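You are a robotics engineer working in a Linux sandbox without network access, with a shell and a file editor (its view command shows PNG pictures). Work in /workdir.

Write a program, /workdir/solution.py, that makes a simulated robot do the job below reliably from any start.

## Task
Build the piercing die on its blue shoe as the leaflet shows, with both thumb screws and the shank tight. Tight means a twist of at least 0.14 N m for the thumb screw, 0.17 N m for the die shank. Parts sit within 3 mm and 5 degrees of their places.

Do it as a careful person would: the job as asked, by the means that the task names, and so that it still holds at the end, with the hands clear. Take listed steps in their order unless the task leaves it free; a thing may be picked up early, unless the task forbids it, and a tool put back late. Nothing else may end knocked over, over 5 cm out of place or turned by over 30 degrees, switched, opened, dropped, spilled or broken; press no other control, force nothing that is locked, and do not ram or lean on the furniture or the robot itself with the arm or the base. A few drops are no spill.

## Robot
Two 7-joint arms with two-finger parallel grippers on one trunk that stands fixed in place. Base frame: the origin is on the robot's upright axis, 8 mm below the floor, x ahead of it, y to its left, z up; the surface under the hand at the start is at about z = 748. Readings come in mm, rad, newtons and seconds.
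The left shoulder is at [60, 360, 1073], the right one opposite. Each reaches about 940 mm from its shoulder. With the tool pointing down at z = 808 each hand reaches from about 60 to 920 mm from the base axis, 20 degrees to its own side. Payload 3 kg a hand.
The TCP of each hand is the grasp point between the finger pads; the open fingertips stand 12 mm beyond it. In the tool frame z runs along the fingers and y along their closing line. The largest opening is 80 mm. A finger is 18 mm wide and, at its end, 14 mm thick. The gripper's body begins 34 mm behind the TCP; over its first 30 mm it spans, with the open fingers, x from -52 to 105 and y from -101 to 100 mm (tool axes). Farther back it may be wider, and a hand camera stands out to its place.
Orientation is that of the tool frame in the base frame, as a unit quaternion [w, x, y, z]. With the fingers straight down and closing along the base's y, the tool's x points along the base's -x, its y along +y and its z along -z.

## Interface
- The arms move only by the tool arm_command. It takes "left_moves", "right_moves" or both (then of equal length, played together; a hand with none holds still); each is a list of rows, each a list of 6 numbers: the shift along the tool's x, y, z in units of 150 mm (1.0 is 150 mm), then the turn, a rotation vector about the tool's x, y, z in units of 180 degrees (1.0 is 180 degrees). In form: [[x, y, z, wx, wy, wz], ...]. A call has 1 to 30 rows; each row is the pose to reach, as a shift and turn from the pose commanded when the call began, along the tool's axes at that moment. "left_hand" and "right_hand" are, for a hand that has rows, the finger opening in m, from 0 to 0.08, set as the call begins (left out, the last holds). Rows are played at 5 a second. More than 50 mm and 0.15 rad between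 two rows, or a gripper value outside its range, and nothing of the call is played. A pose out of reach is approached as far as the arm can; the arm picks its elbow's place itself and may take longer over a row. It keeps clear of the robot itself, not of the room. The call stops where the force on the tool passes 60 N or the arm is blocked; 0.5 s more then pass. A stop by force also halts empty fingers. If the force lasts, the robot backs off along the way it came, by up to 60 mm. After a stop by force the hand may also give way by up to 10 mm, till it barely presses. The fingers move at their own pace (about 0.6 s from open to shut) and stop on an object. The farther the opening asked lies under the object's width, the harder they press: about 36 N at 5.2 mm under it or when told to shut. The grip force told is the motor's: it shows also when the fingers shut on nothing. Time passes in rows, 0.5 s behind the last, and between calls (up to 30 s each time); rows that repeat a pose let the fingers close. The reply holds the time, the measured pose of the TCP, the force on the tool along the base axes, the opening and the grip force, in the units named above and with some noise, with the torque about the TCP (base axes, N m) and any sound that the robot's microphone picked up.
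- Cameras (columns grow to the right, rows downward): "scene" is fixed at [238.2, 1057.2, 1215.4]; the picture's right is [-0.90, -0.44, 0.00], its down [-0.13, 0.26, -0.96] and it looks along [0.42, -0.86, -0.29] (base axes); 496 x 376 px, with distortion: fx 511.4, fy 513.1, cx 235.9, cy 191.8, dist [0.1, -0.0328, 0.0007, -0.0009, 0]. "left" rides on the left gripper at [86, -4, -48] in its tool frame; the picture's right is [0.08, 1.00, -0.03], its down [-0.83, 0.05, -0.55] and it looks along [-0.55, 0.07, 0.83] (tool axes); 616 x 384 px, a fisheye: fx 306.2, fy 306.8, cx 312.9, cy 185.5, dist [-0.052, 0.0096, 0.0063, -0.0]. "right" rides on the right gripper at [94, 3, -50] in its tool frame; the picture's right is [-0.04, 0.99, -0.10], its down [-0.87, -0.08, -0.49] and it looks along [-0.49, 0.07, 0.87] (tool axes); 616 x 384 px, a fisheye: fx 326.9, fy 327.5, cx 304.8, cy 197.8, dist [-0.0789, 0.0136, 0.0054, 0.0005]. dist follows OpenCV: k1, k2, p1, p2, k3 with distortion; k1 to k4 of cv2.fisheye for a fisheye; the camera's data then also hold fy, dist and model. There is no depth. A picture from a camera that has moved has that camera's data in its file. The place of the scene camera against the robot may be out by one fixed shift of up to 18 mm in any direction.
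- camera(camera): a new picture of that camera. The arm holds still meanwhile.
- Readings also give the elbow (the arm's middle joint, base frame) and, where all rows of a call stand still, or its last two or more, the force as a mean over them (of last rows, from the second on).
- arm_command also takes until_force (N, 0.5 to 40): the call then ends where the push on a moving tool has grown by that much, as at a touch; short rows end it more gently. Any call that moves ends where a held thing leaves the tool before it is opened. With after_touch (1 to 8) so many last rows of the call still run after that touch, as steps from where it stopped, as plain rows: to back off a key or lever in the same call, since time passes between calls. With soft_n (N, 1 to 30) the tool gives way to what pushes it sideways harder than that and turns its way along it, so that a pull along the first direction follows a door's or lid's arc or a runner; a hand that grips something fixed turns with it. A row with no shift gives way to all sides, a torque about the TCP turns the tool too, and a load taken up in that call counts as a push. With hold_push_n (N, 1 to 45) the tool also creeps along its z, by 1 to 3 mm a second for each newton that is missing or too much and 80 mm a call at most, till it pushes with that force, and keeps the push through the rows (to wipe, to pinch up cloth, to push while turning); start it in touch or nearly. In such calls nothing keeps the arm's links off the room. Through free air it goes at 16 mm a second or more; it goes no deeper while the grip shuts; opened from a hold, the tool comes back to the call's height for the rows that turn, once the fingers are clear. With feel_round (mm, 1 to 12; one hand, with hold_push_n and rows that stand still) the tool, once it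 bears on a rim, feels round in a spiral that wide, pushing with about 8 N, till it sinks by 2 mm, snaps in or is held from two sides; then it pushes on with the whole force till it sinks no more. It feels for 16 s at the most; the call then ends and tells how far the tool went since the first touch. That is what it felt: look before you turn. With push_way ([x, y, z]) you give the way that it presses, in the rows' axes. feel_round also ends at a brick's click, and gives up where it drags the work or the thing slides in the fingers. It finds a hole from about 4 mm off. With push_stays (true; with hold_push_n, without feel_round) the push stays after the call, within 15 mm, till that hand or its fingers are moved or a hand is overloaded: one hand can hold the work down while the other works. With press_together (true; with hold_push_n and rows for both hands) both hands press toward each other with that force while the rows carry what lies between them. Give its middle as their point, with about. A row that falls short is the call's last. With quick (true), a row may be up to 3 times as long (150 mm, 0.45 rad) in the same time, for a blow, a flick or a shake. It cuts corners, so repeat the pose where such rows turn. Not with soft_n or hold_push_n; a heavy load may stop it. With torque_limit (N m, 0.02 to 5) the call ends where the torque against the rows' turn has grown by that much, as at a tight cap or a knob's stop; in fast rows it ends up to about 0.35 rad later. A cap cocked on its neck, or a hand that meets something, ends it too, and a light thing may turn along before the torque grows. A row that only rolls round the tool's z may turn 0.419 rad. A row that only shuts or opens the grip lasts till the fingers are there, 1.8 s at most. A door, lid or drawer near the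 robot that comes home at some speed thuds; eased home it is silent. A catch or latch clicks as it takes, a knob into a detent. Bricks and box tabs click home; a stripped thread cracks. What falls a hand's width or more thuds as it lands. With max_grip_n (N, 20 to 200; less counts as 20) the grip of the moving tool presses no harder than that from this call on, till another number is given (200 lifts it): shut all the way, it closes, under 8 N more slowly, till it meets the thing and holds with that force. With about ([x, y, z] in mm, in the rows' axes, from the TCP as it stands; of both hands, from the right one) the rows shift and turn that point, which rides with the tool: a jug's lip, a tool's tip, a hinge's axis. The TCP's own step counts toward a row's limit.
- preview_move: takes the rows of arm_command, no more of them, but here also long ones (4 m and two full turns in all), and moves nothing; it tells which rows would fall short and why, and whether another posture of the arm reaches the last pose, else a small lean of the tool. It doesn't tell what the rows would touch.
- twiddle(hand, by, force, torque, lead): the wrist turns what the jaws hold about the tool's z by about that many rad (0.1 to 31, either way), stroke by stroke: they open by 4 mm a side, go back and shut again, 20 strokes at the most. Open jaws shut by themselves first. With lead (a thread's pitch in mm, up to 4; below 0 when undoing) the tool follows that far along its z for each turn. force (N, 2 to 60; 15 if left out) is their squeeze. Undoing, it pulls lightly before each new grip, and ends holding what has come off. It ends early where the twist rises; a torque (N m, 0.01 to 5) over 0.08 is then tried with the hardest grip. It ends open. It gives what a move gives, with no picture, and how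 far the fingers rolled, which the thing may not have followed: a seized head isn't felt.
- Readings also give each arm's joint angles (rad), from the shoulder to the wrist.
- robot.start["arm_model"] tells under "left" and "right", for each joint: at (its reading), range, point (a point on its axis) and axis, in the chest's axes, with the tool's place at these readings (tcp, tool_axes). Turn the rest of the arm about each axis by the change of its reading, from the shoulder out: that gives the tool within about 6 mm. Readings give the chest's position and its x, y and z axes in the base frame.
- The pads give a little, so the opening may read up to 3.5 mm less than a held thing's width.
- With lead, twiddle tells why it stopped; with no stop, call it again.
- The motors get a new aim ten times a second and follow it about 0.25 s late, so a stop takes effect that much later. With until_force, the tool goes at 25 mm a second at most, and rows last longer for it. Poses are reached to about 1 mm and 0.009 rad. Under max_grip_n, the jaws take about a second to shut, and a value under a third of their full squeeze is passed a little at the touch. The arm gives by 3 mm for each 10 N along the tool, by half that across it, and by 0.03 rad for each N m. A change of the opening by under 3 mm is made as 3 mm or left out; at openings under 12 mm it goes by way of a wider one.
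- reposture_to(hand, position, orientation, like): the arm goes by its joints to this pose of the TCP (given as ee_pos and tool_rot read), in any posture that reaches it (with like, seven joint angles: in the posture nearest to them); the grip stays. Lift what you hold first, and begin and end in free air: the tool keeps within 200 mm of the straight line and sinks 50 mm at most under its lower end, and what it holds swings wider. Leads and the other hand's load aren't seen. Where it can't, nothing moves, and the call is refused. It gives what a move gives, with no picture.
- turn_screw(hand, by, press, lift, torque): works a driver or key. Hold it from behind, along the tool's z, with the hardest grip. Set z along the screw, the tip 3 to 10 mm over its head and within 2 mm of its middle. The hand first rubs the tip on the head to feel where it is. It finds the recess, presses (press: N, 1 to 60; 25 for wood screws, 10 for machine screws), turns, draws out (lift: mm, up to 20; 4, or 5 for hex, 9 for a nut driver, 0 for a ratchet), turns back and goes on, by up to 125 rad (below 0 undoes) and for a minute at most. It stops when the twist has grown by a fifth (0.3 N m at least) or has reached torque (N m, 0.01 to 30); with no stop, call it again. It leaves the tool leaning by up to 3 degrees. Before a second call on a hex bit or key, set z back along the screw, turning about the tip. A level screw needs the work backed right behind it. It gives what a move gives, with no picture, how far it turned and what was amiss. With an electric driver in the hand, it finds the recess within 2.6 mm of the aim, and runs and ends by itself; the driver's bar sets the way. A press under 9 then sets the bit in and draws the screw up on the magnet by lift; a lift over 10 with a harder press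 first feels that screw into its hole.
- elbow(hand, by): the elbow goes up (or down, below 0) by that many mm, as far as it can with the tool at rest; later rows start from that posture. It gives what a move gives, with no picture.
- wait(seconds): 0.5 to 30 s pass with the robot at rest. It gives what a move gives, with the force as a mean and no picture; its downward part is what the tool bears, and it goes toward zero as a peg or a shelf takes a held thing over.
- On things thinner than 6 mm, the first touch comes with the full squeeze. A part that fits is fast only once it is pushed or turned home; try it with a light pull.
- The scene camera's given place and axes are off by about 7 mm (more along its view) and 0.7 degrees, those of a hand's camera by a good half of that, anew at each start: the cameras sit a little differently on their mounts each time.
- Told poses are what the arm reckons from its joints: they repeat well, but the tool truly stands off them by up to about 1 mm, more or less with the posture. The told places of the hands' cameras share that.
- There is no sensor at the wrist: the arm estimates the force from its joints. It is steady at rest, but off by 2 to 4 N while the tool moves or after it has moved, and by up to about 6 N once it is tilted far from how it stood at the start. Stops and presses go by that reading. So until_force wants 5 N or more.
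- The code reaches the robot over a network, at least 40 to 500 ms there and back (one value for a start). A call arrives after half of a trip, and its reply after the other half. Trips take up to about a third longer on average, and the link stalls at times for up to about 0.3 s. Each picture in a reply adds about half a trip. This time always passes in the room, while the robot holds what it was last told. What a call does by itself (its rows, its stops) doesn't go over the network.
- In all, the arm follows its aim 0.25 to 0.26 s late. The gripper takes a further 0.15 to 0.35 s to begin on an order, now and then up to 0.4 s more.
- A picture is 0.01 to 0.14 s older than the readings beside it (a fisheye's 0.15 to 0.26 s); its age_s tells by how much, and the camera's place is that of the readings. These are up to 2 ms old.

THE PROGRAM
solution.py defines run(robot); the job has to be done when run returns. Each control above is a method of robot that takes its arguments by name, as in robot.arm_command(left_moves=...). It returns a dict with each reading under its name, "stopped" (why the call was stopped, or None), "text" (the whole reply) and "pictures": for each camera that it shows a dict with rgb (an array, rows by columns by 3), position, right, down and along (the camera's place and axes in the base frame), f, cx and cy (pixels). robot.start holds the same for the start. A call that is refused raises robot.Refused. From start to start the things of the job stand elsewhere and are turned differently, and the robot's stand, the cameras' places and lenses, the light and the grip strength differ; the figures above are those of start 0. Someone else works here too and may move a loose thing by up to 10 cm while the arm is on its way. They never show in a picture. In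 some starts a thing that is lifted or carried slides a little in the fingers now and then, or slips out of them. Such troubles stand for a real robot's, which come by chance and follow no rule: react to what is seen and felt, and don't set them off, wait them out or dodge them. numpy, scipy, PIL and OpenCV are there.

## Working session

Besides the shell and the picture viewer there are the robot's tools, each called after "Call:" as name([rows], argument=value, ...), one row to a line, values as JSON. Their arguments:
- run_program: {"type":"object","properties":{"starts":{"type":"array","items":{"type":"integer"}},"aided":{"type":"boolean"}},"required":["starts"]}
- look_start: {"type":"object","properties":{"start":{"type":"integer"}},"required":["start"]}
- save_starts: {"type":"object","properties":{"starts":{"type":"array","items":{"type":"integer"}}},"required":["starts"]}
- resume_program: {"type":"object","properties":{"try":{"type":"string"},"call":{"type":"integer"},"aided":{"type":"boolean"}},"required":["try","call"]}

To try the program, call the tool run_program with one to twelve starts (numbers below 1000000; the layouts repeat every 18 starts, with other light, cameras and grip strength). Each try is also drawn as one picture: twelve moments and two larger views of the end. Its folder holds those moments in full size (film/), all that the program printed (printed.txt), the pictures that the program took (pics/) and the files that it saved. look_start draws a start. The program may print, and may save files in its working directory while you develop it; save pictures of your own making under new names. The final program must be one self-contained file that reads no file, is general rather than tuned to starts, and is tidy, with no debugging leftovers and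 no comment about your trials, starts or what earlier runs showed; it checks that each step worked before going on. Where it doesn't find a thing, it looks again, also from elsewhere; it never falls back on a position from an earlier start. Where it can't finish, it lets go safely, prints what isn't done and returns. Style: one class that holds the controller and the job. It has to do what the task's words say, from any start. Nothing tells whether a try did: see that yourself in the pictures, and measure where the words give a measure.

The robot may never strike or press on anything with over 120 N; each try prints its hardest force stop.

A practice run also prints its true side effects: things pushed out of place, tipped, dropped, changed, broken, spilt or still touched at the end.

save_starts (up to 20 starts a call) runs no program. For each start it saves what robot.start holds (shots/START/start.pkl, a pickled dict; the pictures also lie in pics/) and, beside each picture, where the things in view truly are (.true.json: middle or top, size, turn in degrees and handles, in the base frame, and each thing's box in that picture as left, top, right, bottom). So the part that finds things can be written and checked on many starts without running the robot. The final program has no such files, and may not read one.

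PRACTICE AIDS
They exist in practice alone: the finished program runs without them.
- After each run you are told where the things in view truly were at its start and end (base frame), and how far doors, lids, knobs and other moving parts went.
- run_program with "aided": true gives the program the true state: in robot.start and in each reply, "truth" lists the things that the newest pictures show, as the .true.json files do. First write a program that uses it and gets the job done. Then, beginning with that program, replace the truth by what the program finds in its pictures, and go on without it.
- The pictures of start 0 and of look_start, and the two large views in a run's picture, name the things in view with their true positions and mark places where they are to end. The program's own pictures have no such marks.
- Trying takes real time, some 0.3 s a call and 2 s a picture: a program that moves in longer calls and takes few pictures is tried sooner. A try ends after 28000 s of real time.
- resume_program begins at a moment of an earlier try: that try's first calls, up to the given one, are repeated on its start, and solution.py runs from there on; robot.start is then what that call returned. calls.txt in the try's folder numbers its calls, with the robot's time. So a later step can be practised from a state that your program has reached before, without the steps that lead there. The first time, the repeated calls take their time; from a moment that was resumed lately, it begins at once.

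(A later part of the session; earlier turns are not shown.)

```bash
cd /workdir; cat dev/p1_geometry.py dev/p2_vision.py
```

```text
"""Builds the piercing die D-33 with two arms, their hand cameras and their sense of force.

Lengths are in mm and angles in rad. A thing's frame lies in the middle of its upper face or
end, with z pointing out of it. The sizes below are nominal: one common scale is measured on
the shoe.
"""
from contextlib import suppress
from functools import cache, partial, reduce
from itertools import product
from types import SimpleNamespace as Record

import cv2
import numpy as np
from scipy.optimize import least_squares, linprog
from scipy.spatial.transform import Rotation

# ---------------------------------------------------------------------------- the parts

POST_SEATS = [(-60, 0), (60, 0)]
DOWEL_SEATS = [(-29, -16), (29, 16)]
SCREW_SEATS = [(-29, 16), (29, -16)]
PUNCH_SEATS = [(-9.5, 0), (9.5, 0)]
STOP_SEAT = (0, 39)
LABEL = np.array([(x, y, 0) for x in range(-26, 27, 2) for y in (-47, -42, -37)])     # at the shoe's front
PIN_SLOTS = [(x, -30) for x in (-70.5, -23.5, 23.5, 70.5)]     # in the wooden block
SLOTS = {'dowel': PIN_SLOTS, 'punch': PIN_SLOTS, 'post': [(-60.5, 20), (-5.5, 20)]}
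SLOT_DEPTH = 20


def bores(seats, diameter):
    return [(x, y, diameter / 2) for x, y in seats]


def slab(size, colour, holes):
    return Record(round=False, plain=False, size=np.array(size, float), length=size[2], colour=colour,
                  holes=np.array(holes, float))


def turned(*steps, bore=0., chamfer=0.8):
    """A round part: from its top down, the (length, diameter, colour) of each step."""
    ends = np.cumsum([0] + [step[0] for step in steps])
    return Record(round=True, length=ends[-1], radius=steps[0][1] / 2, bore=bore / 2, chamfer=chamfer,
                  colour=steps[0][2], plain=len(steps) == 1,
                  steps=[(-a, -b, s[1] / 2, s[2]) for a, b, s in zip(ends, ends[1:], steps)])


CORNER_HOLES = bores(DOWEL_SEATS, 8.4) + bores(SCREW_SEATS, 7)
SHAPES = {
    'shoe': slab((190, 100, 24), 'blue', bores(POST_SEATS, 16) + bores(SCREW_SEATS, 6.4)
                 + bores(DOWEL_SEATS + [STOP_SEAT], 8)),
    'block': slab((190, 200, 24), 'wood', bores([(-70.5, -75), (-23.5, -75), (59.5, 20)], 6.4)
                  + bores([(23.5, -75)], 9)),
    'die plate': slab((80, 52, 16), 'grey', CORNER_HOLES + bores(PUNCH_SEATS, 15.3)),
    'stripper': slab((80, 52, 11), 'grey', CORNER_HOLES + bores(PUNCH_SEATS, 9)),
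    'punch plate': slab((156, 44, 14), 'grey', bores(POST_SEATS, 16.6) + bores(PUNCH_SEATS, 11.4)),
    'top plate': slab((156, 44, 12), 'blue', bores(POST_SEATS, 16.6) + bores([(0, 0)], 7.2)),
    'dowel': turned((41, 8, 'steel')),
    'post': turned((118, 16, 'steel'), chamfer=1.2),
    'punch': turned((4, 11, 'black'), (34, 8, 'black'), (8, 6, 'black'), chamfer=0.3),
    'button': turned((16, 15, 'yellow'), bore=6),
    'stop pin': turned((16, 14, 'red'), (22, 8, 'steel')),
    'spring': turned((64, 27, 'yellow'), bore=19, chamfer=0.3),
    'screw': turned((12, 22, 'yellow'), (5, 10, 'yellow'), (33, 5.4, 'steel')),
    'shank': turned((20, 25, 'steel'), (6, 25, 'black'), (14, 25, 'steel'), (17, 5.4, 'steel'), chamfer=1.5),
}

# The leaflet's steps: the part, its seats and the slab that they are measured from; then, over
# that slab, the height of the seated part's top, the height at which its foot meets the guiding
# hole or pin, and how far short of its seat the fingers may have to let go of it.
STEPS = [
    ('dowel', DOWEL_SEATS, 'shoe', 29, 0, 0),
    ('die plate', [(0, 0)], 'shoe', 16, 29, 0),
    ('button', PUNCH_SEATS, 'die plate', 0, 0, 9),
    ('stop pin', [STOP_SEAT], 'shoe', 26, 0, 0),
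    ('stripper', [(0, 0)], 'die plate', 11, 13, 0),
    ('screw', SCREW_SEATS, 'stripper', 17, 0, 12),
    ('post', POST_SEATS, 'shoe', 98, 0, 0),
    ('spring', POST_SEATS, 'shoe', 64, 98, 8),
    ('punch plate', [(0, 0)], 'shoe', 78, 98, 0),
    ('punch', PUNCH_SEATS, 'punch plate', 0, 0, 17),
    ('top plate', [(0, 0)], 'punch plate', 12, 20, 2),
    ('shank', [(0, 0)], 'top plate', 40, 0, 5),
]
TIGHT = {'screw': 0.14, 'shank': 0.17}     # N m
THREAD_PITCH = 1.
SEARCH_ORDER = [('punch plate', 'top plate'), ('die plate', 'stripper'), ('spring',), ('post',), ('screw',),
                ('stop pin',), ('shank',), ('button',), ('punch',), ('dowel',)]
BENCH_LEVEL = 745.              # roughly
WORK_AREA = (400, -680), (1120, 680)
LEAFLET_HALF_WIDTH = 215
LEAFLET_SLOPE = 0.42            # how far the leaflet leans back for each mm of height

# ---------------------------------------------------------------------------- geometry

HANDS = ('left', 'right')
OTHER = {'left': 'right', 'right': 'left'}
SIDE = {'left': 1, 'right': -1}
UP = np.array([0., 0., 1.])
DOWN = np.diag([-1., 1., -1.])  # the tool with its fingers straight down
FINGERTIP = 12.                 # how far the fingertips stand beyond the TCP


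def rotation(vector):
    return Rotation.from_rotvec(vector).as_matrix()


def rotvec(matrix):
    return Rotation.from_matrix(matrix).as_rotvec()


def spin(angle):
    return rotation(np.multiply.outer(angle, UP))


def attitude(yaw, lean=0., roll=0.):
    """The tool facing yaw, with its fingers leaned that way (camera down) and rolled sideways."""
    return spin(yaw) @ rotation([0, -lean, 0]) @ rotation([roll, 0, 0]) @ DOWN


def wrap(angle):
    return (angle + np.pi) % (2 * np.pi) - np.pi


def norm(v):
    return np.linalg.norm(v, axis=-1)


def unit(v):
    return v / np.maximum(norm(v), 1e-9)[..., None]


def heading(v):
    return np.arctan2(v[..., 1], v[..., 0])


def ramp(x, low, high):
    return np.clip((x - low) / (high - low), 0, 1)


def frame(rot=np.eye(3), pos=(0, 0, 0)):
    """A pose, or a stack of poses, as 4 x 4 matrices."""
    pose = np.zeros(np.broadcast_shapes(np.shape(rot)[:-2], np.shape(pos)[:-1]) + (4, 4))
    pose[..., :3, :3], pose[..., :3, 3], pose[..., 3, 3] = rot, pos, 1
    return pose


def shifted(pose, shift):
    return frame(pose[..., :3, :3], pose[..., :3, 3] + shift)


def placed(pose, points):
    return np.asarray(points, float) @ pose[:3, :3].T + pose[:3, 3]


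def circle(radius, count, z=0.):
    a = np.arange(count) * 2 * np.pi / count
    return np.c_[radius * np.cos(a), radius * np.sin(a), np.full(count, z)]


def lattice(xs, ys, zs=(0.,)):
    return np.array(list(product(xs, ys, zs)), float).reshape(-1, 3)


def span(low, high, step):
    return np.linspace(low, high, int(np.ceil(abs(high - low) / step)) + 1)


def around(point, reach):
    return point[:2] - reach, point[:2] + reach


def rim(half_x, half_y, step, z=0.):
    return np.vstack([lattice(span(-half_x, half_x, step), (-half_y, half_y), [z]),
                      lattice((-half_x, half_x), span(-half_y, half_y, step)[1:-1], [z])])


def hand_boxes(gap):
    """The hand as boxes (x range, y range, z range) in the tool frame, pads first."""
    g = gap / 2
    finger = [((-9, 9), (g, g + 14), (-7, FINGERTIP)), ((-10, 10), (g + 8, g + 19), (-15, -7)),
              ((-11, 11), (g + 10, g + 26), (-34, -15))]
    boxes = [(x, sorted((s * y[0], s * y[1])), z) for x, y, z in finger for s in (1, -1)]
    return boxes + [((-22, 22), (-102, 102), (-50, -34)), ((-32, 32), (-104, 104), (-110, -50)),
                    ((-53, -22), (-17, 17), (-82, -45)), ((32, 80), (-10, 10), (-100, -66)),
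                    ((74, 112), (-20, 20), (-86, -46))]


# ---------------------------------------------------------------------------- pictures

def project(view, points, camera=None):
    """Pixels of base frame points in a hand camera's fisheye picture."""
    camera = view.camera if camera is None else camera
    return to_pixels(view, (np.asarray(points, float) - camera[:3, 3]) @ camera[:3, :3])


def to_pixels(view, local):
    radius = np.hypot(local[..., 0], local[..., 1]) + 1e-9
    angle = np.arctan2(radius, local[..., 2])
    bent = angle * np.polyval([*view.dist[::-1], 1], np.minimum(angle, 1.3) ** 2)
    return local[..., :2] * (bent / radius)[..., None] * view.focal + view.centre


def sample(image, pixels):
    image, pixels = np.asarray(image, np.float32), np.asarray(pixels, np.float32)
    return cv2.remap(image, pixels[..., 0], pixels[..., 1], cv2.INTER_LINEAR)


def blank_out(mask, pixels, margin):
    hull = cv2.convexHull(np.clip(pixels, -2000, 2000).round().astype(np.int32))
    cv2.fillConvexPoly(mask, hull, 0)
    cv2.polylines(mask, [hull], True, 0, 2 * margin + 1)


def shades(rgb):
    """Brightness and two colour differences for finding edges, and their usual slope from grain."""
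    r, g, b = np.moveaxis(np.sqrt(rgb.astype(np.float32) + 4), 2, 0)
    image = cv2.GaussianBlur(np.dstack([(r + g + b) / 3, 2 * (r - g), 1.5 * (b - g)]), (0, 0), 0.85)
    return image, np.median(norm(np.gradient(image[60:-60, 100:-100], axis=1)))


def make_view(picture, hand, tool, gap, correction, green):
    """A picture with its lens, its told pose and a mask of what the hand leaves free."""
    axes = np.array([picture['right'], picture['down'], picture['along']], float).T
    told = frame(Rotation.from_matrix(axes).as_matrix(), picture['position'])
    view = Record(hand=hand, tool=tool, gap=gap, told=told, camera=told, rgb=picture['rgb'],
                  dist=np.array(picture['dist']), focal=np.array([picture['f'], picture['fy']]),
                  centre=np.array([picture['cx'], picture['cy']]))
    if correction is not None:
        view.camera = calibrated(view, correction)
    view.free = free_of_hand(view, gap)
    view.shades, view.grain = shades(view.rgb)
    view.green = bench_green(view) if green is None else green
    view.colours = {material: np.float16(likeness) for material, likeness in colours(view).items()}
    return view


def free_of_hand(view, gap):
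    """A mask of the lens's circle less the fingers at an opening."""
    rows, columns = np.indices(view.rgb.shape[:2])
    mask = (np.hypot(columns - view.centre[0], rows - view.centre[1]) < 308).astype(np.float32)
    for box in hand_boxes(gap)[:7]:
        corners = lattice(*(np.linspace(*side, 5) for side in box))
        blank_out(mask, project(view, placed(view.tool, corners)), 16 if view.camera is view.told else 4)
    return mask


def tones(view):
    """Red against green, blue against green and brightness, all as logarithms."""
    log = np.log(cv2.GaussianBlur(view.rgb.astype(np.float32), (0, 0), 0.8) + 8)
    return np.dstack([log[..., 0] - log[..., 1], log[..., 2] - log[..., 1], log[..., 1]])


def bench_green(view):
    """The tone that the bench has in a camera, from a picture that shows much of it."""
    pixels = project(view, lattice(range(620, 930, 6), range(-520, 520, 6), [BENCH_LEVEL]))[None]
    values = sample(tones(view), pixels)[sample(view.free, pixels) > 0.99]
    green = (values[:, 0] + values[:, 1] < -0.12) & (np.abs(values[:, 0] - values[:, 1]) < 0.38)
    return np.median(values[green] if green.mean() > 0.3 else values, axis=0)


def bench_tone(view, tone):
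    """The commonest tone of a picture near its camera's green."""
    values, middle = tone[::4, ::4][view.free[::4, ::4] > 0], view.green
    for _ in range(4):
        weight = np.exp(-norm((values - middle) / (0.07, 0.07, 0.6)) ** 2)
        middle = (weight @ values + 100 * view.green) / (weight.sum() + 100)
    return middle


def colours(view):
    """How much each pixel looks like each material, judged against the green bench."""
    tone = tones(view)
    r, b, light = np.moveaxis(tone - bench_tone(view, tone).astype(np.float32), 2, 0)
    red = ramp(r, 0.65, 0.85)
    yellow = ramp(-b, 0.1, 0.28) * ramp(r - b, 0.35, 0.55) * ramp(r, 0.1, 0.2) * (1 - red)
    plain = 1 - ramp(np.abs(r - b), 0.2, 0.32)
    grey = ramp(r + b, 0.1, 0.22) * plain
    bench = (1 - ramp(np.hypot(r, b), 0.08, 0.17)) * ramp(light, -1, -0.7)
    local = light - cv2.blur(light * bench, (61, 61)) / (cv2.blur(bench, (61, 61)) + 1e-3)
    return {'bench': bench, 'ground': bench, 'red': red, 'yellow': yellow,
            'blue': ramp(b - r, 0.2, 0.32), 'grey': grey, 'light': light,
            'wood': ramp(r, 0.2, 0.3) * ramp(r - b, 0.25, 0.4) * (1 - ramp(-b, 0.5, 0.7)) * (1 - red),
            'steel': np.maximum(grey, plain * ramp(np.abs(local), 0.2, 0.4)),
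            'black': ramp(-light, 0.35, 0.7) * ramp(r + b, 0, 0.15),
            'paper': grey * ramp(light, 0, 0.25)}


# ---------------------------------------------------------------------------- finding things

def resting_tilts(kind):
    """How a part can rest: upright, on its side and, where its ends differ, on its head."""
    shape = SHAPES[kind]
    return [0, np.pi / 2, np.pi][:1 if not shape.round else 2 if shape.plain else 3]


def steady_tilts(kind):
    """How a part is best put down: slender and top-heavy ones on their side. A tilted button rights itself."""
    if kind in ('button', 'spring', 'stop pin'):
        return [0.33] * (kind == 'button') + [0, np.pi / 2]
    return [np.pi / 2] if SHAPES[kind].round else [0]


def tipped_tilt(kind):
    """The tilt of a lying part whose thin end has sunk to the ground."""
    (_, neck, radius, _), *stem = SHAPES[kind].steps
    return np.pi / 2 - min((np.arctan2(radius - r, neck - end) for _, end, r, _ in stem), default=0)


def resting_pose(kind, tilt, scale, x, y, level, yaw):
    """The pose of a thing at rest with its middle over (x, y); lying, its top points to yaw."""
    rot = spin(yaw) @ rotation([0, tilt, 0])
    pose = frame(rot, (x, y, 0) + rot[:, 2] * SHAPES[kind].length * scale / 2)
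    return shifted(pose, (level - placed(pose, np.vstack(solids(kind, scale)))[:, 2].min()) * UP)


def propped(kind, pose, scale, floor, obstacles):
    """A lying thing's pose, lifted and tipped so that it bears on a floor and on the prisms under it."""
    shape = SHAPES[kind]
    middle = placed(pose, -shape.length * scale / 2 * UP)
    if shape.round:
        underside = np.vstack([placed(pose, np.outer(span(a, b, 3), UP) * scale) - r * scale * UP
                               for a, b, r, _ in shape.steps])
    else:
        xs, ys = (span(-side / 2, side / 2, 4) for side in shape.size[:2])
        underside = placed(pose, lattice(xs, ys, [-shape.length]) * scale)
    under = np.where(plan_distance(underside, obstacles) < -1.5, obstacles[:, 6], floor).max(1)
    ways = unit(pose[:3, [2] if shape.round else [0, 1]].T * (1, 1, 0))
    levers = np.c_[np.ones(len(under)), (underside - middle) @ ways.T]
    lift, *slopes = linprog(np.eye(1 + len(ways))[0], -levers, underside[:, 2] - under,
                            bounds=[(None, None)] + [(-0.7, 0.7)] * len(ways)).x
    return frame(rotation(np.cross(slopes @ ways, UP)), middle + lift * UP) @ shifted(pose, -middle)


def tilted(kind, pose, scale, turn):
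    """A pose turned about the thing's middle, by a rotation vector in its own axes."""
    middle = -SHAPES[kind].length * scale / 2 * UP
    return pose @ frame(rotation(turn), middle) @ frame(pos=-middle)


def stencil(kind, tilt, scale):
    """A thing seen from above: groups of (material, heights, points about its middle)."""
    if kind == 'leaflet':
        xs = np.linspace(-1, 1, 24) * (LEAFLET_HALF_WIDTH - 10)
        ends = np.array([-1, 1]) * (LEAFLET_HALF_WIDTH + 20)
        return [('paper', (6,), lattice(xs, [6 * LEAFLET_SLOPE])),
                ('paper', (70,), lattice(xs, [70 * LEAFLET_SLOPE])),
                ('around ground', (0,), np.vstack([lattice(xs, [-6]), lattice(ends, [0, 3, 6])]))]
    shape = SHAPES[kind]
    top = shape.length * scale
    if not shape.round:
        x, y = shape.size[:2] * scale / 2
        return [(shape.colour, (top,), rim(x - 4, y - 4, x / 6)),
                ('around ground', (0, top), rim(x + 5, y + 5, x / 6)),
                ('hole', (top,), np.vstack([circle(max(r - 3.5, 0), 4) + (u, v, 0)
                                            for u, v, r in shape.holes * scale]))]
    radius = shape.radius * scale
    steps = [(a * scale, b * scale, r * scale, colour) for a, b, r, colour in shape.steps]
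    if tilt != np.pi / 2:
        _, end, r, colour = steps[0]
        heights = (2, -end - 2) if tilt else (top + end + 2, top - 2)
        mirrors = colour == 'steel' and not tilt        # upright steel shows the ground in its flank
        return [(colour, heights[mirrors:], circle(0.7 * r, 12)), ('around ground', (0, top), circle(radius + 4, 16))]
    groups = [(colour, (radius,), lattice(top / 2 + span(a - 2, b + 2, 4), np.array([-1, 0, 1]) * max(r - 4, 0) * 0.7))
              for a, b, r, colour in steps if a - b > 7]
    around = [lattice(top / 2 + span(a - 3, b + 3, 5), (-r - 5, r + 5)) for a, b, r, _ in steps]
    around.append(lattice((-top / 2 - 6, top / 2 + 6), (-3, 0, 3)))
    return groups + [('around ground', (radius,), np.vstack(around))]


def plan_view(views, low, high, level, cell=2.):
    """The pictures merged into maps of a level patch; layer() gives the map of one material."""
    grid = np.stack(np.meshgrid(np.arange(low[0], high[0], cell), np.arange(low[1], high[1], cell),
                                [level], indexing='ij'), -1)[:, :, 0]
    coarse = cv2.resize(grid, (grid.shape[1] // 3, grid.shape[0] // 3))
    layers = {}

    def one_view(view, material, height):
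        points = coarse + UP * height
        ray = view.camera[:3, 3] - points
        pixels, weight = (cv2.resize(values.astype(np.float32), grid.shape[1::-1]) for values in
                          (project(view, points), unit(ray)[..., 2] ** 3 * 300 / norm(ray)))
        weight = weight * sample(view.free, pixels)
        if material != 'hole':
            return sample(view.colours[material], pixels), weight
        brush = np.ones((int(20 / cell) | 1,) * 2)
        dip = cv2.morphologyEx(sample(view.colours['light'], pixels), cv2.MORPH_BLACKHAT, brush)
        return ramp(dip, 0.08, 0.35), weight

    def layer(material, heights):
        """A thing's own material shows at all of its heights, that around it at one at least."""
        key = material, tuple(np.round(heights))
        if key not in layers:
            merge, unseen = (np.max, 0.6) if material.startswith('around') else (np.min, 0.2)
            total, weights = 0.01 * unseen, 0.01
            for view in views:
                values, weight = zip(*(one_view(view, material.split()[-1], h) for h in heights))
                total, weights = total + np.min(weight, 0) * merge(values, 0), weights + np.min(weight, 0)
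            layers[key] = total / weights
        return layers[key]

    return Record(layer=layer, grid=grid, cell=cell)


def matches(plan, groups, yaws, count, allowed=True):
    """The best places (score, x, y, yaw) for a stencil among the allowed cells of a plan."""
    maps = [plan.layer(material, heights) for material, heights, _ in groups]
    extent = max(norm(points).max() for _, _, points in groups)
    stride = 2 if extent > 150 else 1
    near = int(norm(groups[0][2]).min() / plan.cell) + 2
    likely = (cv2.dilate(maps[0], np.ones((2 * near + 1,) * 2)) > 0.35) & allowed
    cells = np.argwhere(likely[::stride, ::stride]) * stride
    pad = int(extent / plan.cell) + 2
    steps = (maps[0].shape[1] + 2 * pad, 1)
    maps = [np.pad(values, pad, constant_values=0.2).ravel() for values in maps]
    index = (cells + pad) @ steps
    best, best_yaw = np.zeros(len(cells)), np.zeros(len(cells))
    for yaw in yaws:
        alive, score = np.arange(len(cells)), np.ones(len(cells))
        for i, (values, (material, _, points)) in enumerate(zip(maps, groups)):
            offsets = np.round((points @ spin(yaw).T)[:, :2] / plan.cell).astype(int) @ steps
            share = sum(values[index[alive] + offset] for offset in offsets) / len(offsets)
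            score = score * share ** (2 if material.startswith('around') else 0.6 if i else 1)
            alive, score = alive[score > 0.06], score[score > 0.06]
        better = score > best[alive]
        best[alive[better]], best_yaw[alive[better]] = score[better], yaw
    found = []
    while len(found) < count and best.max(initial=0) > 0:
        i = best.argmax()
        found.append((best[i], *plan.grid[tuple(cells[i])][:2], best_yaw[i]))
        best[norm(cells - cells[i]) * plan.cell < max(12, extent / 2)] = 0
    return found
```

```bash
cd /workdir; cat dev/p3_fit.py dev/p5_look.py
```

```text
# ---------------------------------------------------------------------------- measuring things

def solids(kind, scale):
    """Corner points of each convex piece of a thing, in its own frame."""
    shape = SHAPES[kind]
    if not shape.round:
        x, y = shape.size[:2] / 2
        return [np.vstack([rim(x, y, 12), rim(x, y, 12, -shape.length)]) * scale]
    return [np.vstack([circle(r, 16, a), circle(r, 16, b)]) * scale for a, b, r, _ in shape.steps]


def slab_outline(shape):
    """Points on a slab's holes and upper edges, their outward directions and their group."""
    points, outward = [], []
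    for x, y, r in shape.holes:
        ring = circle(1, int(14 + 2 * r))
        points.append(ring * r + (x, y, 0))
        outward.append(-ring)
    on_holes = sum(map(len, points))
    x, y = shape.size[:2] / 2
    for s in (-1, 1):
        for edge, way in ((lattice(span(4 - x, x - 4, 5), [s * y]), (0, s, 0)),
                          (lattice([s * x], span(4 - y, y - 4, 4)), (s, 0, 0))):
            points.append(edge)
            outward.append(np.tile(way, (len(edge), 1)))
    points, outward = np.vstack(points), np.vstack(outward)
    return points, np.cross(UP, outward), outward, (np.arange(len(points)) >= on_holes).astype(int)


def turned_outline(shape, eye):
    """The same for a round part, seen from eye in its own frame."""
    pieces = []
    toward = unit(eye * (1, 1, 0))

    def ring(radius, z, side=None):
        ways = circle(1, int(20 + 2 * radius))
        pieces.extend((way * radius + UP * z, np.cross(UP, way), way) for way in ways
                      if side is None or side * (way @ toward - radius / (norm(eye[:2]) + 1e-6)) > 0)

    for i, (a, b, r, _) in enumerate(shape.steps):
        grazing = r / (norm(eye[:2]) + 1e-6)
        for s in (-1, 1) if grazing < 0.5 else ():
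            way = toward * grazing + s * np.cross(UP, toward) * np.sqrt(1 - grazing ** 2)
            pieces += [(way * r + UP * z, UP, way) for z in span(a - 1, b + 1, 2)]
        for z, sign, j in ((a, 1, i - 1), (b, -1, i + 1)):
            beyond = shape.steps[j][2] if 0 <= j < len(shape.steps) else 0
            faces_eye, chamfer = sign * (eye[2] - z) > 0, min(shape.chamfer, r / 5)
            if faces_eye and not beyond:
                ring(r - chamfer, z, 1)
                ring(r - 0.1 * chamfer, z - 0.7 * sign * chamfer, -1)
                if shape.bore:
                    ring(shape.bore, z)
            elif beyond < r:
                ring(r - 0.4 * chamfer, z - 0.4 * sign * chamfer, -1 if faces_eye else 1)
            elif beyond == r and sign > 0:
                ring(r, z, 1)
    points, tangent, outward = map(np.array, zip(*pieces))
    rays = points[:, None] + unit(eye - points)[:, None] * np.arange(2, 45.)[:, None]
    covered = np.zeros(len(points), bool)
    for a, b, r, _ in shape.steps:
        covered |= ((rays[..., 2] < a - 0.7) & (rays[..., 2] > b + 0.7) & (norm(rays[..., :2]) < r - 0.7)).any(1)
    return points[~covered], tangent[~covered], outward[~covered], np.ones((~covered).sum(), int)


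def find_edges(view, kind, pose, scale, window, floor):
    """Looks across a thing's expected outline, within window mm, for its edges in the picture."""
    shape = SHAPES[kind]
    eye = placed(np.linalg.inv(pose), view.camera[:3, 3]) / scale
    points, tangent, outward, group = turned_outline(shape, eye) if shape.round else slab_outline(shape)
    pixels, ahead, beside = (project(view, placed(pose, p * scale))
                             for p in (points, points + 0.1 * tangent, points + 0.1 * outward))
    along = unit(ahead - pixels)
    across = along[:, ::-1] * (1, -1)
    across *= np.sign(np.sum(across * (beside - pixels), 1))[:, None]
    width = max(2., window * view.focal[0] / (norm(eye) * scale))
    steps = np.arange(-np.ceil(width) - 4, np.ceil(width) + 4.1, 0.5)
    line = pixels[:, None] + across[:, None] * steps[:, None]
    slope = np.gradient(np.mean([sample(view.shades, line + t * along[:, None]) for t in (-1, 0, 1)], 0), 0.5, axis=1)
    strength = norm(slope) / view.grain
    strength[group == 0] *= np.where(slope[group == 0, :, 0] < 0, 1, 0.3)
    peaks = (strength >= np.roll(strength, 1, 1)) & (strength >= np.roll(strength, -1, 1))
    merit = strength * peaks * np.exp(-(steps / width) ** 2) * (np.abs(steps) <= width + 1)
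    best, rows = np.clip(merit.argmax(1), 2, len(steps) - 3), np.arange(len(points))
    low, top, high = (strength[rows, best + i] for i in (-2, 0, 2))
    offset = steps[best] + np.clip(0.5 * (high - low) / np.maximum(2 * top - low - high, 1e-6), -0.5, 0.5)
    seen = sample(view.free, line[:, np.abs(steps) <= 3]).min(1) > 0.99
    seen &= placed(pose, points * scale)[:, 2] > floor
    weight = ramp(top * (merit.max(1) > 0), 1, 5)
    return Record(view=view, points=points[seen], across=across[seen], group=group[seen],
                  pixels=(pixels + across * offset[:, None])[seen], weight=weight[seen],
                  share=seen.mean())


def edge_errors(edges, pose, scale, bloom, camera=None):
    """How far each edge lies off the outline, in pixels; blur widens each group by its bloom."""
    expected = project(edges.view, placed(pose, edges.points * scale), camera)
    return np.sum((edges.pixels - expected) * edges.across, 1) - bloom[edges.group]


def fit(views, kind, pose, scale, axes, spread, windows=(4, 2, 1, 0.5), floor=0.):
    """Fits a thing's outline, as far as it lies above floor, to pictures.

    spread says how far it may move along and turn about the three axes of the pose axes, and
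    how far its scale may change. The result's support is the share of the outline that was found.
    """
    spread = np.r_[spread, 0.4, 0.4]
    loose = spread > 0

    def unpack(x):
        values = np.zeros(9)
        values[loose] = x * spread[loose]
        motion = axes @ frame(rotation(values[3:6]), values[:3]) @ np.linalg.inv(axes)
        return motion @ pose, scale + values[6], values[7:]

    def errors(x):
        return np.concatenate([edge_errors(edges, *unpack(x)) for edges in found])

    def misfit(x, softness):
        """Stray edges count for little, and all those of one picture for no more than 16."""
        error = errors(x) * weight / softness
        trust = softness * np.sqrt(16 * len(views) / max(len(error), 20))
        return np.r_[trust * np.sign(error) * np.sqrt(np.log1p(error ** 2)), x]

    x = np.zeros(loose.sum())
    for window in windows:
        found = [find_edges(view, kind, *unpack(x)[:2], window, floor) for view in views]
        weight = np.concatenate([edges.weight for edges in found])
        x = least_squares(misfit, x, args=[max(window, 0.6)], ftol=1e-4).x
    hits = (np.abs(errors(x)) < 1.2) & (weight > 0.4)
    by_view = np.split(hits, np.cumsum([len(edges.weight) for edges in found])[:-1])
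    return Record(pose=unpack(x)[0], scale=unpack(x)[1], edges=found, support=hits.sum() / max(len(hits), 20),
                  supports=[(some.sum() + 3) / (len(some) + 6) for some in by_view])


def coverage(view, kind, pose, scale, floor=0.):
    """In a picture, the share of a thing's own colour within its outline, and that of ground round it."""
    def share(region, material):
        return ((region * view.free * view.colours[material]).sum() + 5) / ((region * view.free).sum() + 10)

    masks = np.ones((3, *view.free.shape), np.float32)
    for solid, (mask, margin) in product(solids(kind, scale), zip(masks, (0, 3, 6))):
        blank_out(mask, project(view, np.maximum(placed(pose, solid), (-np.inf, -np.inf, floor))), margin)
    return share(1 - masks[0], SHAPES[kind].colour), share(masks[1] - masks[2], 'ground')


def coils_closed(view, point):
    """A view of the yellow things alone, in which a spring at a point looks solid."""
    size = int(np.clip(12 * view.focal[0] / norm(view.camera[:3, 3] - point), 3, 45)) | 1
    brush = cv2.getStructuringElement(cv2.MORPH_ELLIPSE, (size, size))
    solid = np.float32(cv2.morphologyEx(np.uint8(255 * view.colours['yellow']), cv2.MORPH_CLOSE, brush)) / 255
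    return Record(**{**vars(view), 'shades': np.dstack([cv2.GaussianBlur(solid, (0, 0), 1.5)] * 3), 'grain': 0.05,
                     'colours': {'yellow': solid, 'ground': 1 - solid}})


def calibrated(view, correction):
    return view.told @ frame(rotation(correction[3:6]), correction[:3])


def adjust_camera(sightings, pose, scale, rise=15.):
    """The error of a camera's mount that best explains the shoe's edges in several pictures."""
    spread = np.array([4, 4, 6, 0.007, 0.007, 0.007, 15, 15, rise, 0.1, 0.05, 0.4, 0.4])

    def unpack(x):
        v = x * spread
        return v[:6], frame(spin(v[9]) @ pose[:3, :3], pose[:3, 3] + v[6:9]), scale + v[10], v[11:]

    def errors(x):
        correction, *shoe = unpack(x)
        error = np.concatenate([edge_errors(edges, *shoe, calibrated(edges.view, correction)) * edges.weight
                                for edges in sightings])
        return np.r_[error / np.sqrt(0.5 + np.hypot(0.5, error / 1.2)), 0.5 * x]

    return unpack(least_squares(errors, np.zeros(len(spread))).x)[:3]


# ---------------------------------------------------------------------------- reach and room

UPPER_ARM, FOREARM = 327., 393.
FOREARM_BALLS = np.array([(0, 0, 68), (60, 0, 62), (120, 0, 62), (180, 0, 62),     # along, inward, radius
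                          (0, 88, 52), (70, 85, 48), (140, 60, 48)])
FULL_STRETCH = 714.             # the farthest that a wrist is sent from its shoulder
ARM_GIVE = 0.33                 # mm for each newton along the tool
PICK_OPENING = 10.              # how much wider than a part the fingers come down on it
RELEASE_OPENING = 8.
PLANNED_LEAN = 0.952            # of the fingers from straight down
MOST_LEAN = 1.25                # for a part that has turned in the fingers
GRIPS_PER_SLANT = 8
SHOVE_SKEW = 0.25               # how far askew a slab follows a push on its side


def prisms(kind, pose, scale):
    """A thing as upright prisms: rows of x, y, yaw, half length, half width, rounding and top."""
    if kind == 'leaflet':
        return [(*placed(pose, (0, LEAFLET_SLOPE * (z - 20) + 60, 0))[:2], heading(pose[:3, 0]),
                 LEAFLET_HALF_WIDTH + 15, 60, 0, pose[2, 3] + z) for z in range(20, 320, 30)]
    shape = SHAPES[kind]
    if not shape.round:
        top = placed(pose, solids(kind, scale)[0])[:, 2].max()
        return [(*pose[:2, 3], heading(pose[:3, 0]), *shape.size[:2] * scale / 2, 0, top)]
    rows, tilt = [], norm(pose[:2, 2])
    for a, b, r, _ in shape.steps:
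        ends, r = placed(pose, np.outer((a, b), UP) * scale), r * scale
        half = norm(ends[0, :2] - ends[1, :2]) / 2
        body = (half, r, 0) if tilt > 0.7 else (half, 0, r)
        rows.append((*ends.mean(0)[:2], heading(pose[:3, 2]), *body, ends[:, 2].max() + r * tilt))
    return rows


def plan_distance(points, obstacles):
    """Distance, seen from above, of each point from each prism; below zero inside it."""
    x, y, yaw, half_x, half_y, rounding, _ = np.asarray(obstacles).T
    dx, dy = points[..., 0, None] - x, points[..., 1, None] - y
    u = np.abs(dx * np.cos(yaw) + dy * np.sin(yaw)) - half_x
    v = np.abs(dy * np.cos(yaw) - dx * np.sin(yaw)) - half_y
    return np.hypot(np.maximum(u, 0), np.maximum(v, 0)) + np.minimum(np.maximum(u, v), 0) - rounding


@cache
def hand_points(gap):
    """Points on the underside of the hand, in the tool frame."""
    points = []
    for i, (x, y, z) in enumerate(hand_boxes(gap)):
        step = 5 if i < 6 else 11
        points.append(lattice(span(*x, step), span(*y, step), z[1:]))
        points.append(lattice(x, span(*y, 2 * step), span(*z, 2 * step)[:-1]))
    return np.vstack(points)


def grip_width(kind, scale):
    shape = SHAPES[kind]
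    return scale * (2 * shape.radius if shape.round else shape.size[1])


def side_grips(kind, scale, slant):
    """Ways to hold a part by its sides at a slant: poses of the tool in its frame and how poor each is."""
    shape = SHAPES[kind]
    if shape.round:
        asides, depths = np.arange(-12, 13, 1.5), np.r_[np.arange(-9, 12, 1.5), np.arange(12, shape.length / 2, 8)]
        thick = min(b for _, b, r, _ in shape.steps if r == shape.radius)
        flank = lattice([0], [0], np.arange(thick + 0.25, 0, 0.5)) * scale
    else:
        asides, depths = np.array([-40, -20, 0, 20, 40]), np.arange(-9, shape.length - 10, 0.5)
        flank = lattice(np.arange(0.5, shape.size[0]) - shape.size[0] / 2, [0], -np.arange(0.5, shape.length)) * scale
    rot, places = rotation([0, -slant, 0]) @ DOWN, lattice(asides, [0], -depths)
    x, _, z = np.moveaxis((flank - places[:, None]) @ rot, 2, 0)
    edge = np.minimum(9 - np.abs(x), np.minimum(FINGERTIP - z, z + 7))
    contact = ramp(edge, -0.5, 1.5).sum(1) * (0.5 if shape.round else 0.07) + 1e-6
    costs = 8 / contact + 0.7 * np.sqrt(abs(slant)) + slant ** 2 + np.abs(places) @ (0.03, 0, 0.005)
    off_palm = (np.vstack(solids(kind, scale)) @ rot[:, 2]).min() - places @ rot[:, 2] > -30
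    best = [i for i in np.argsort(costs) if contact[i] > 3 and off_palm[i]]
    return frame(rot, places[best]), costs[best]


def end_grips(length):
    """The same for holding a lying round part by its two ends."""
    axis = np.array([(0, 0, 3), (0, 0, 6), (0, 0, 9.5), (3, 0, 6), (-3, 0, 6), (5, 0, 8), (-5, 0, 8),
                     (7.5, 0, 9.5), (-7.5, 0, 9.5)])
    return frame(rotation([np.pi / 2, 0, 0]), -length / 2 * UP) @ frame(pos=-axis), 1.3 + 0.05 * norm(axis)


@cache
def square_grips(kind, scale):
    """A part's grips: for each width that it can be held by, the opening and groups of like grips."""
    shape = SHAPES[kind]
    slants = np.radians(np.arange(-150, 151, 7.5) if shape.round else np.arange(-45, 46, 7.5))
    families = [(grip_width(kind, scale), [side_grips(kind, scale, slant) for slant in slants])]
    if shape.round and shape.length < 66:
        families.append((shape.length * scale, [end_grips(shape.length * scale)]))
    return [Record(width=width, opening=width + PICK_OPENING, groups=groups) for width, groups in families]


@cache
def skew_grips(kind, scale):
    """The same with the fingers askew to a lying part, which they turn as they close."""
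    def family(skew):
        groups = [(frame(rotation([skew, 0, 0]) @ tools[:, :3, :3], tools[:, :3, 3]), costs + 2 + 4 * abs(skew))
                  for tools, costs in square]
        return Record(width=width, opening=width / np.cos(skew) + 30 * abs(np.tan(skew)) + PICK_OPENING, groups=groups)

    width, slants = grip_width(kind, scale), np.radians(np.outer((-1, 1), np.arange(45, 136, 15))).ravel()
    square = [side_grips(kind, scale, slant) for slant in slants]
    return [family(skew) for skew in np.radians([-44, -22, 22, 44])]


def symmetries(kind):
    """The turns about its axis that leave a part as it is."""
    return frame(spin(np.radians(np.arange(0, 360, 10 if SHAPES[kind].round else 180))))
    # ------------------------------------------------------------------------ looking

    def free_part(self, view, height=None, without=()):
        """The mask of a view less what the hand holds and what stands higher than height."""
        mask = view.free.copy()
        part = self.held[view.hand]
        if part is not None and not any(part is other for other in without):
            for solid in solids(part.kind, self.scale):
                blank_out(mask, project(view, placed(view.tool @ part.grip, solid)), 8)
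        for x, y, yaw, half_x, half_y, rounding, top in self.obstacles(without) if height else ():
            if top > height + 2 and half_x < LEAFLET_HALF_WIDTH:
                ring = (rim(half_x, half_y, 30)[:, None] + circle(rounding, 8)).reshape(-1, 3)
                corners = np.vstack([placed(frame(spin(yaw), (x, y, z)), ring) for z in (height, top)])
                ahead = unit(corners - view.camera[:3, 3]) @ view.camera[:3, 2] > 0.3
                if ahead.any():
                    blank_out(mask, project(view, corners[ahead]), 2)
        return mask

    def bare(self, views, height, ground, without=()):
        """Views in which only what lies unknown on a ground stands out."""
        def one(view):
            free, colours = self.free_part(view, height, without), dict(view.colours)
            if height < self.shoe.pose[2, 3] + 2:
                blank_out(free, project(view, placed(self.shoe.pose, LABEL * self.scale)), 4)
            colours['ground'] = np.max([colours[name] for name in ('bench', *ground)], axis=0)
            colours['yellow'] = colours['yellow'] * (1 - colours['wood'] * ('wood' in ground))
            colours['steel'] = colours['steel'] * (0.3 if 'grey' in ground else 1)
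            return Record(**{**vars(view), 'free': free, 'colours': colours})

        return [one(view) for view in views]

    def viewpoint(self, hand, points, heights=(125, 160, 200), unlike=(), like=None, beside=None, room=14, above=0.):
        """A pose from which the hand's camera sees points well, and otherwise than the views unlike."""
        view = self.latest[hand]
        mount = np.linalg.inv(view.tool) @ view.camera
        blind = free_of_hand(view, self.gap(hand))
        sample_view = Record(**{**vars(view), 'free': blind})
        free = cv2.erode(self.free_part(sample_view), np.ones((15, 15)), borderValue=0)
        middle = points.mean(0)
        offsets = np.vstack([circle(r, n, z) for r, n in ((0, 1), (45, 6), (90, 10), (140, 12), (210, 12))
                             for z in heights])
        like = self.aim[hand] if like is None else like
        rots = np.array([attitude(yaw, lean) for lean in np.radians([-30, -15, 0, 15])
                         for yaw in heading(-like[:3, 0]) + np.radians(np.arange(0, 360, 20))])
        tools = frame(rots[:, None], middle + offsets - (rots @ mount[:3, 3])[:, None]).reshape(-1, 4, 4)
        tools = tools[np.isfinite(self.strain(hand, tools))]
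        if not len(tools):
            raise Failure(f'{middle.round()} is too far for the {hand} camera')
        cameras = tools @ mount
        rays = (points - cameras[:, None, :3, 3]) @ cameras[:, :3, :3]
        hidden = 1 - sample(free, to_pixels(view, rays)).mean(1)
        sight, bearing = cameras[:, :3, 3] - middle, unit(rays.mean(1))
        costs = (0.5 * self.strain(hand, tools) + 8 * hidden + norm(sight) / 150 + 3 * (1 - unit(sight)[:, 2])
                 + 0.5 * (1 - bearing[:, 2]) + 0.5 * norm(tools[:, :3, 2] - like[:3, 2])
                 + (0.15 if unlike else 0.5) * np.abs(self.twist(hand, tools) - self.twist(hand, like)))
        costs += sum(norm(cameras[:, :2, 3] - eye) < 30 for eye in self.vain_eyes) / 2
        if unlike:
            costs -= 1.5 * np.min([0.7 * norm(tools[:, :3, 0] - old.tool[:3, 0])
                                   + norm(tools[:, :3, 2] - old.tool[:3, 2])
                                   + norm(unit(sight) - unit(old.camera[:3, 3] - middle))
                                   + norm(bearing - unit(placed(np.linalg.inv(old.camera), middle)))
                                   for old in unlike], axis=0)
        if beside is not None:
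            costs += 4 * np.maximum(0.65 - norm(unit(sight) - unit(beside.camera[:3, 3] - middle)), 0)
        obstacles = self.obstacles()
        body = np.vstack([hand_points(self.gap(hand)), self.load_points(hand)])

        def surcharge(i):
            if (self.clearance(hand, tools[i], body, obstacles) < room
                    or placed(tools[i], body)[:, 2].min() < max(above, self.safe_height())):
                return np.inf
            lines = points[:, None] + (cameras[i, :3, 3] - points)[:, None] * np.linspace(0.08, 0.8, 16)[:, None]
            blocked = (plan_distance(lines, obstacles) < 1) & (lines[..., 2, None] < obstacles[:, 6])
            return 2 * blocked.any((1, 2)).mean()

        best, _ = self.cheapest(costs, surcharge)
        if best is None:
            raise Failure(f'the {hand} camera cannot be brought over {middle.round()}')
        return tools[best]

    def look(self, hand, points, **wishes):
        for _ in range(3):
            if self.travel(hand, self.viewpoint(hand, points, **wishes)):
                return self.picture(hand)
        raise Failure(f'the {hand} arm does not bring its camera over {points.mean(0).round()}')
```

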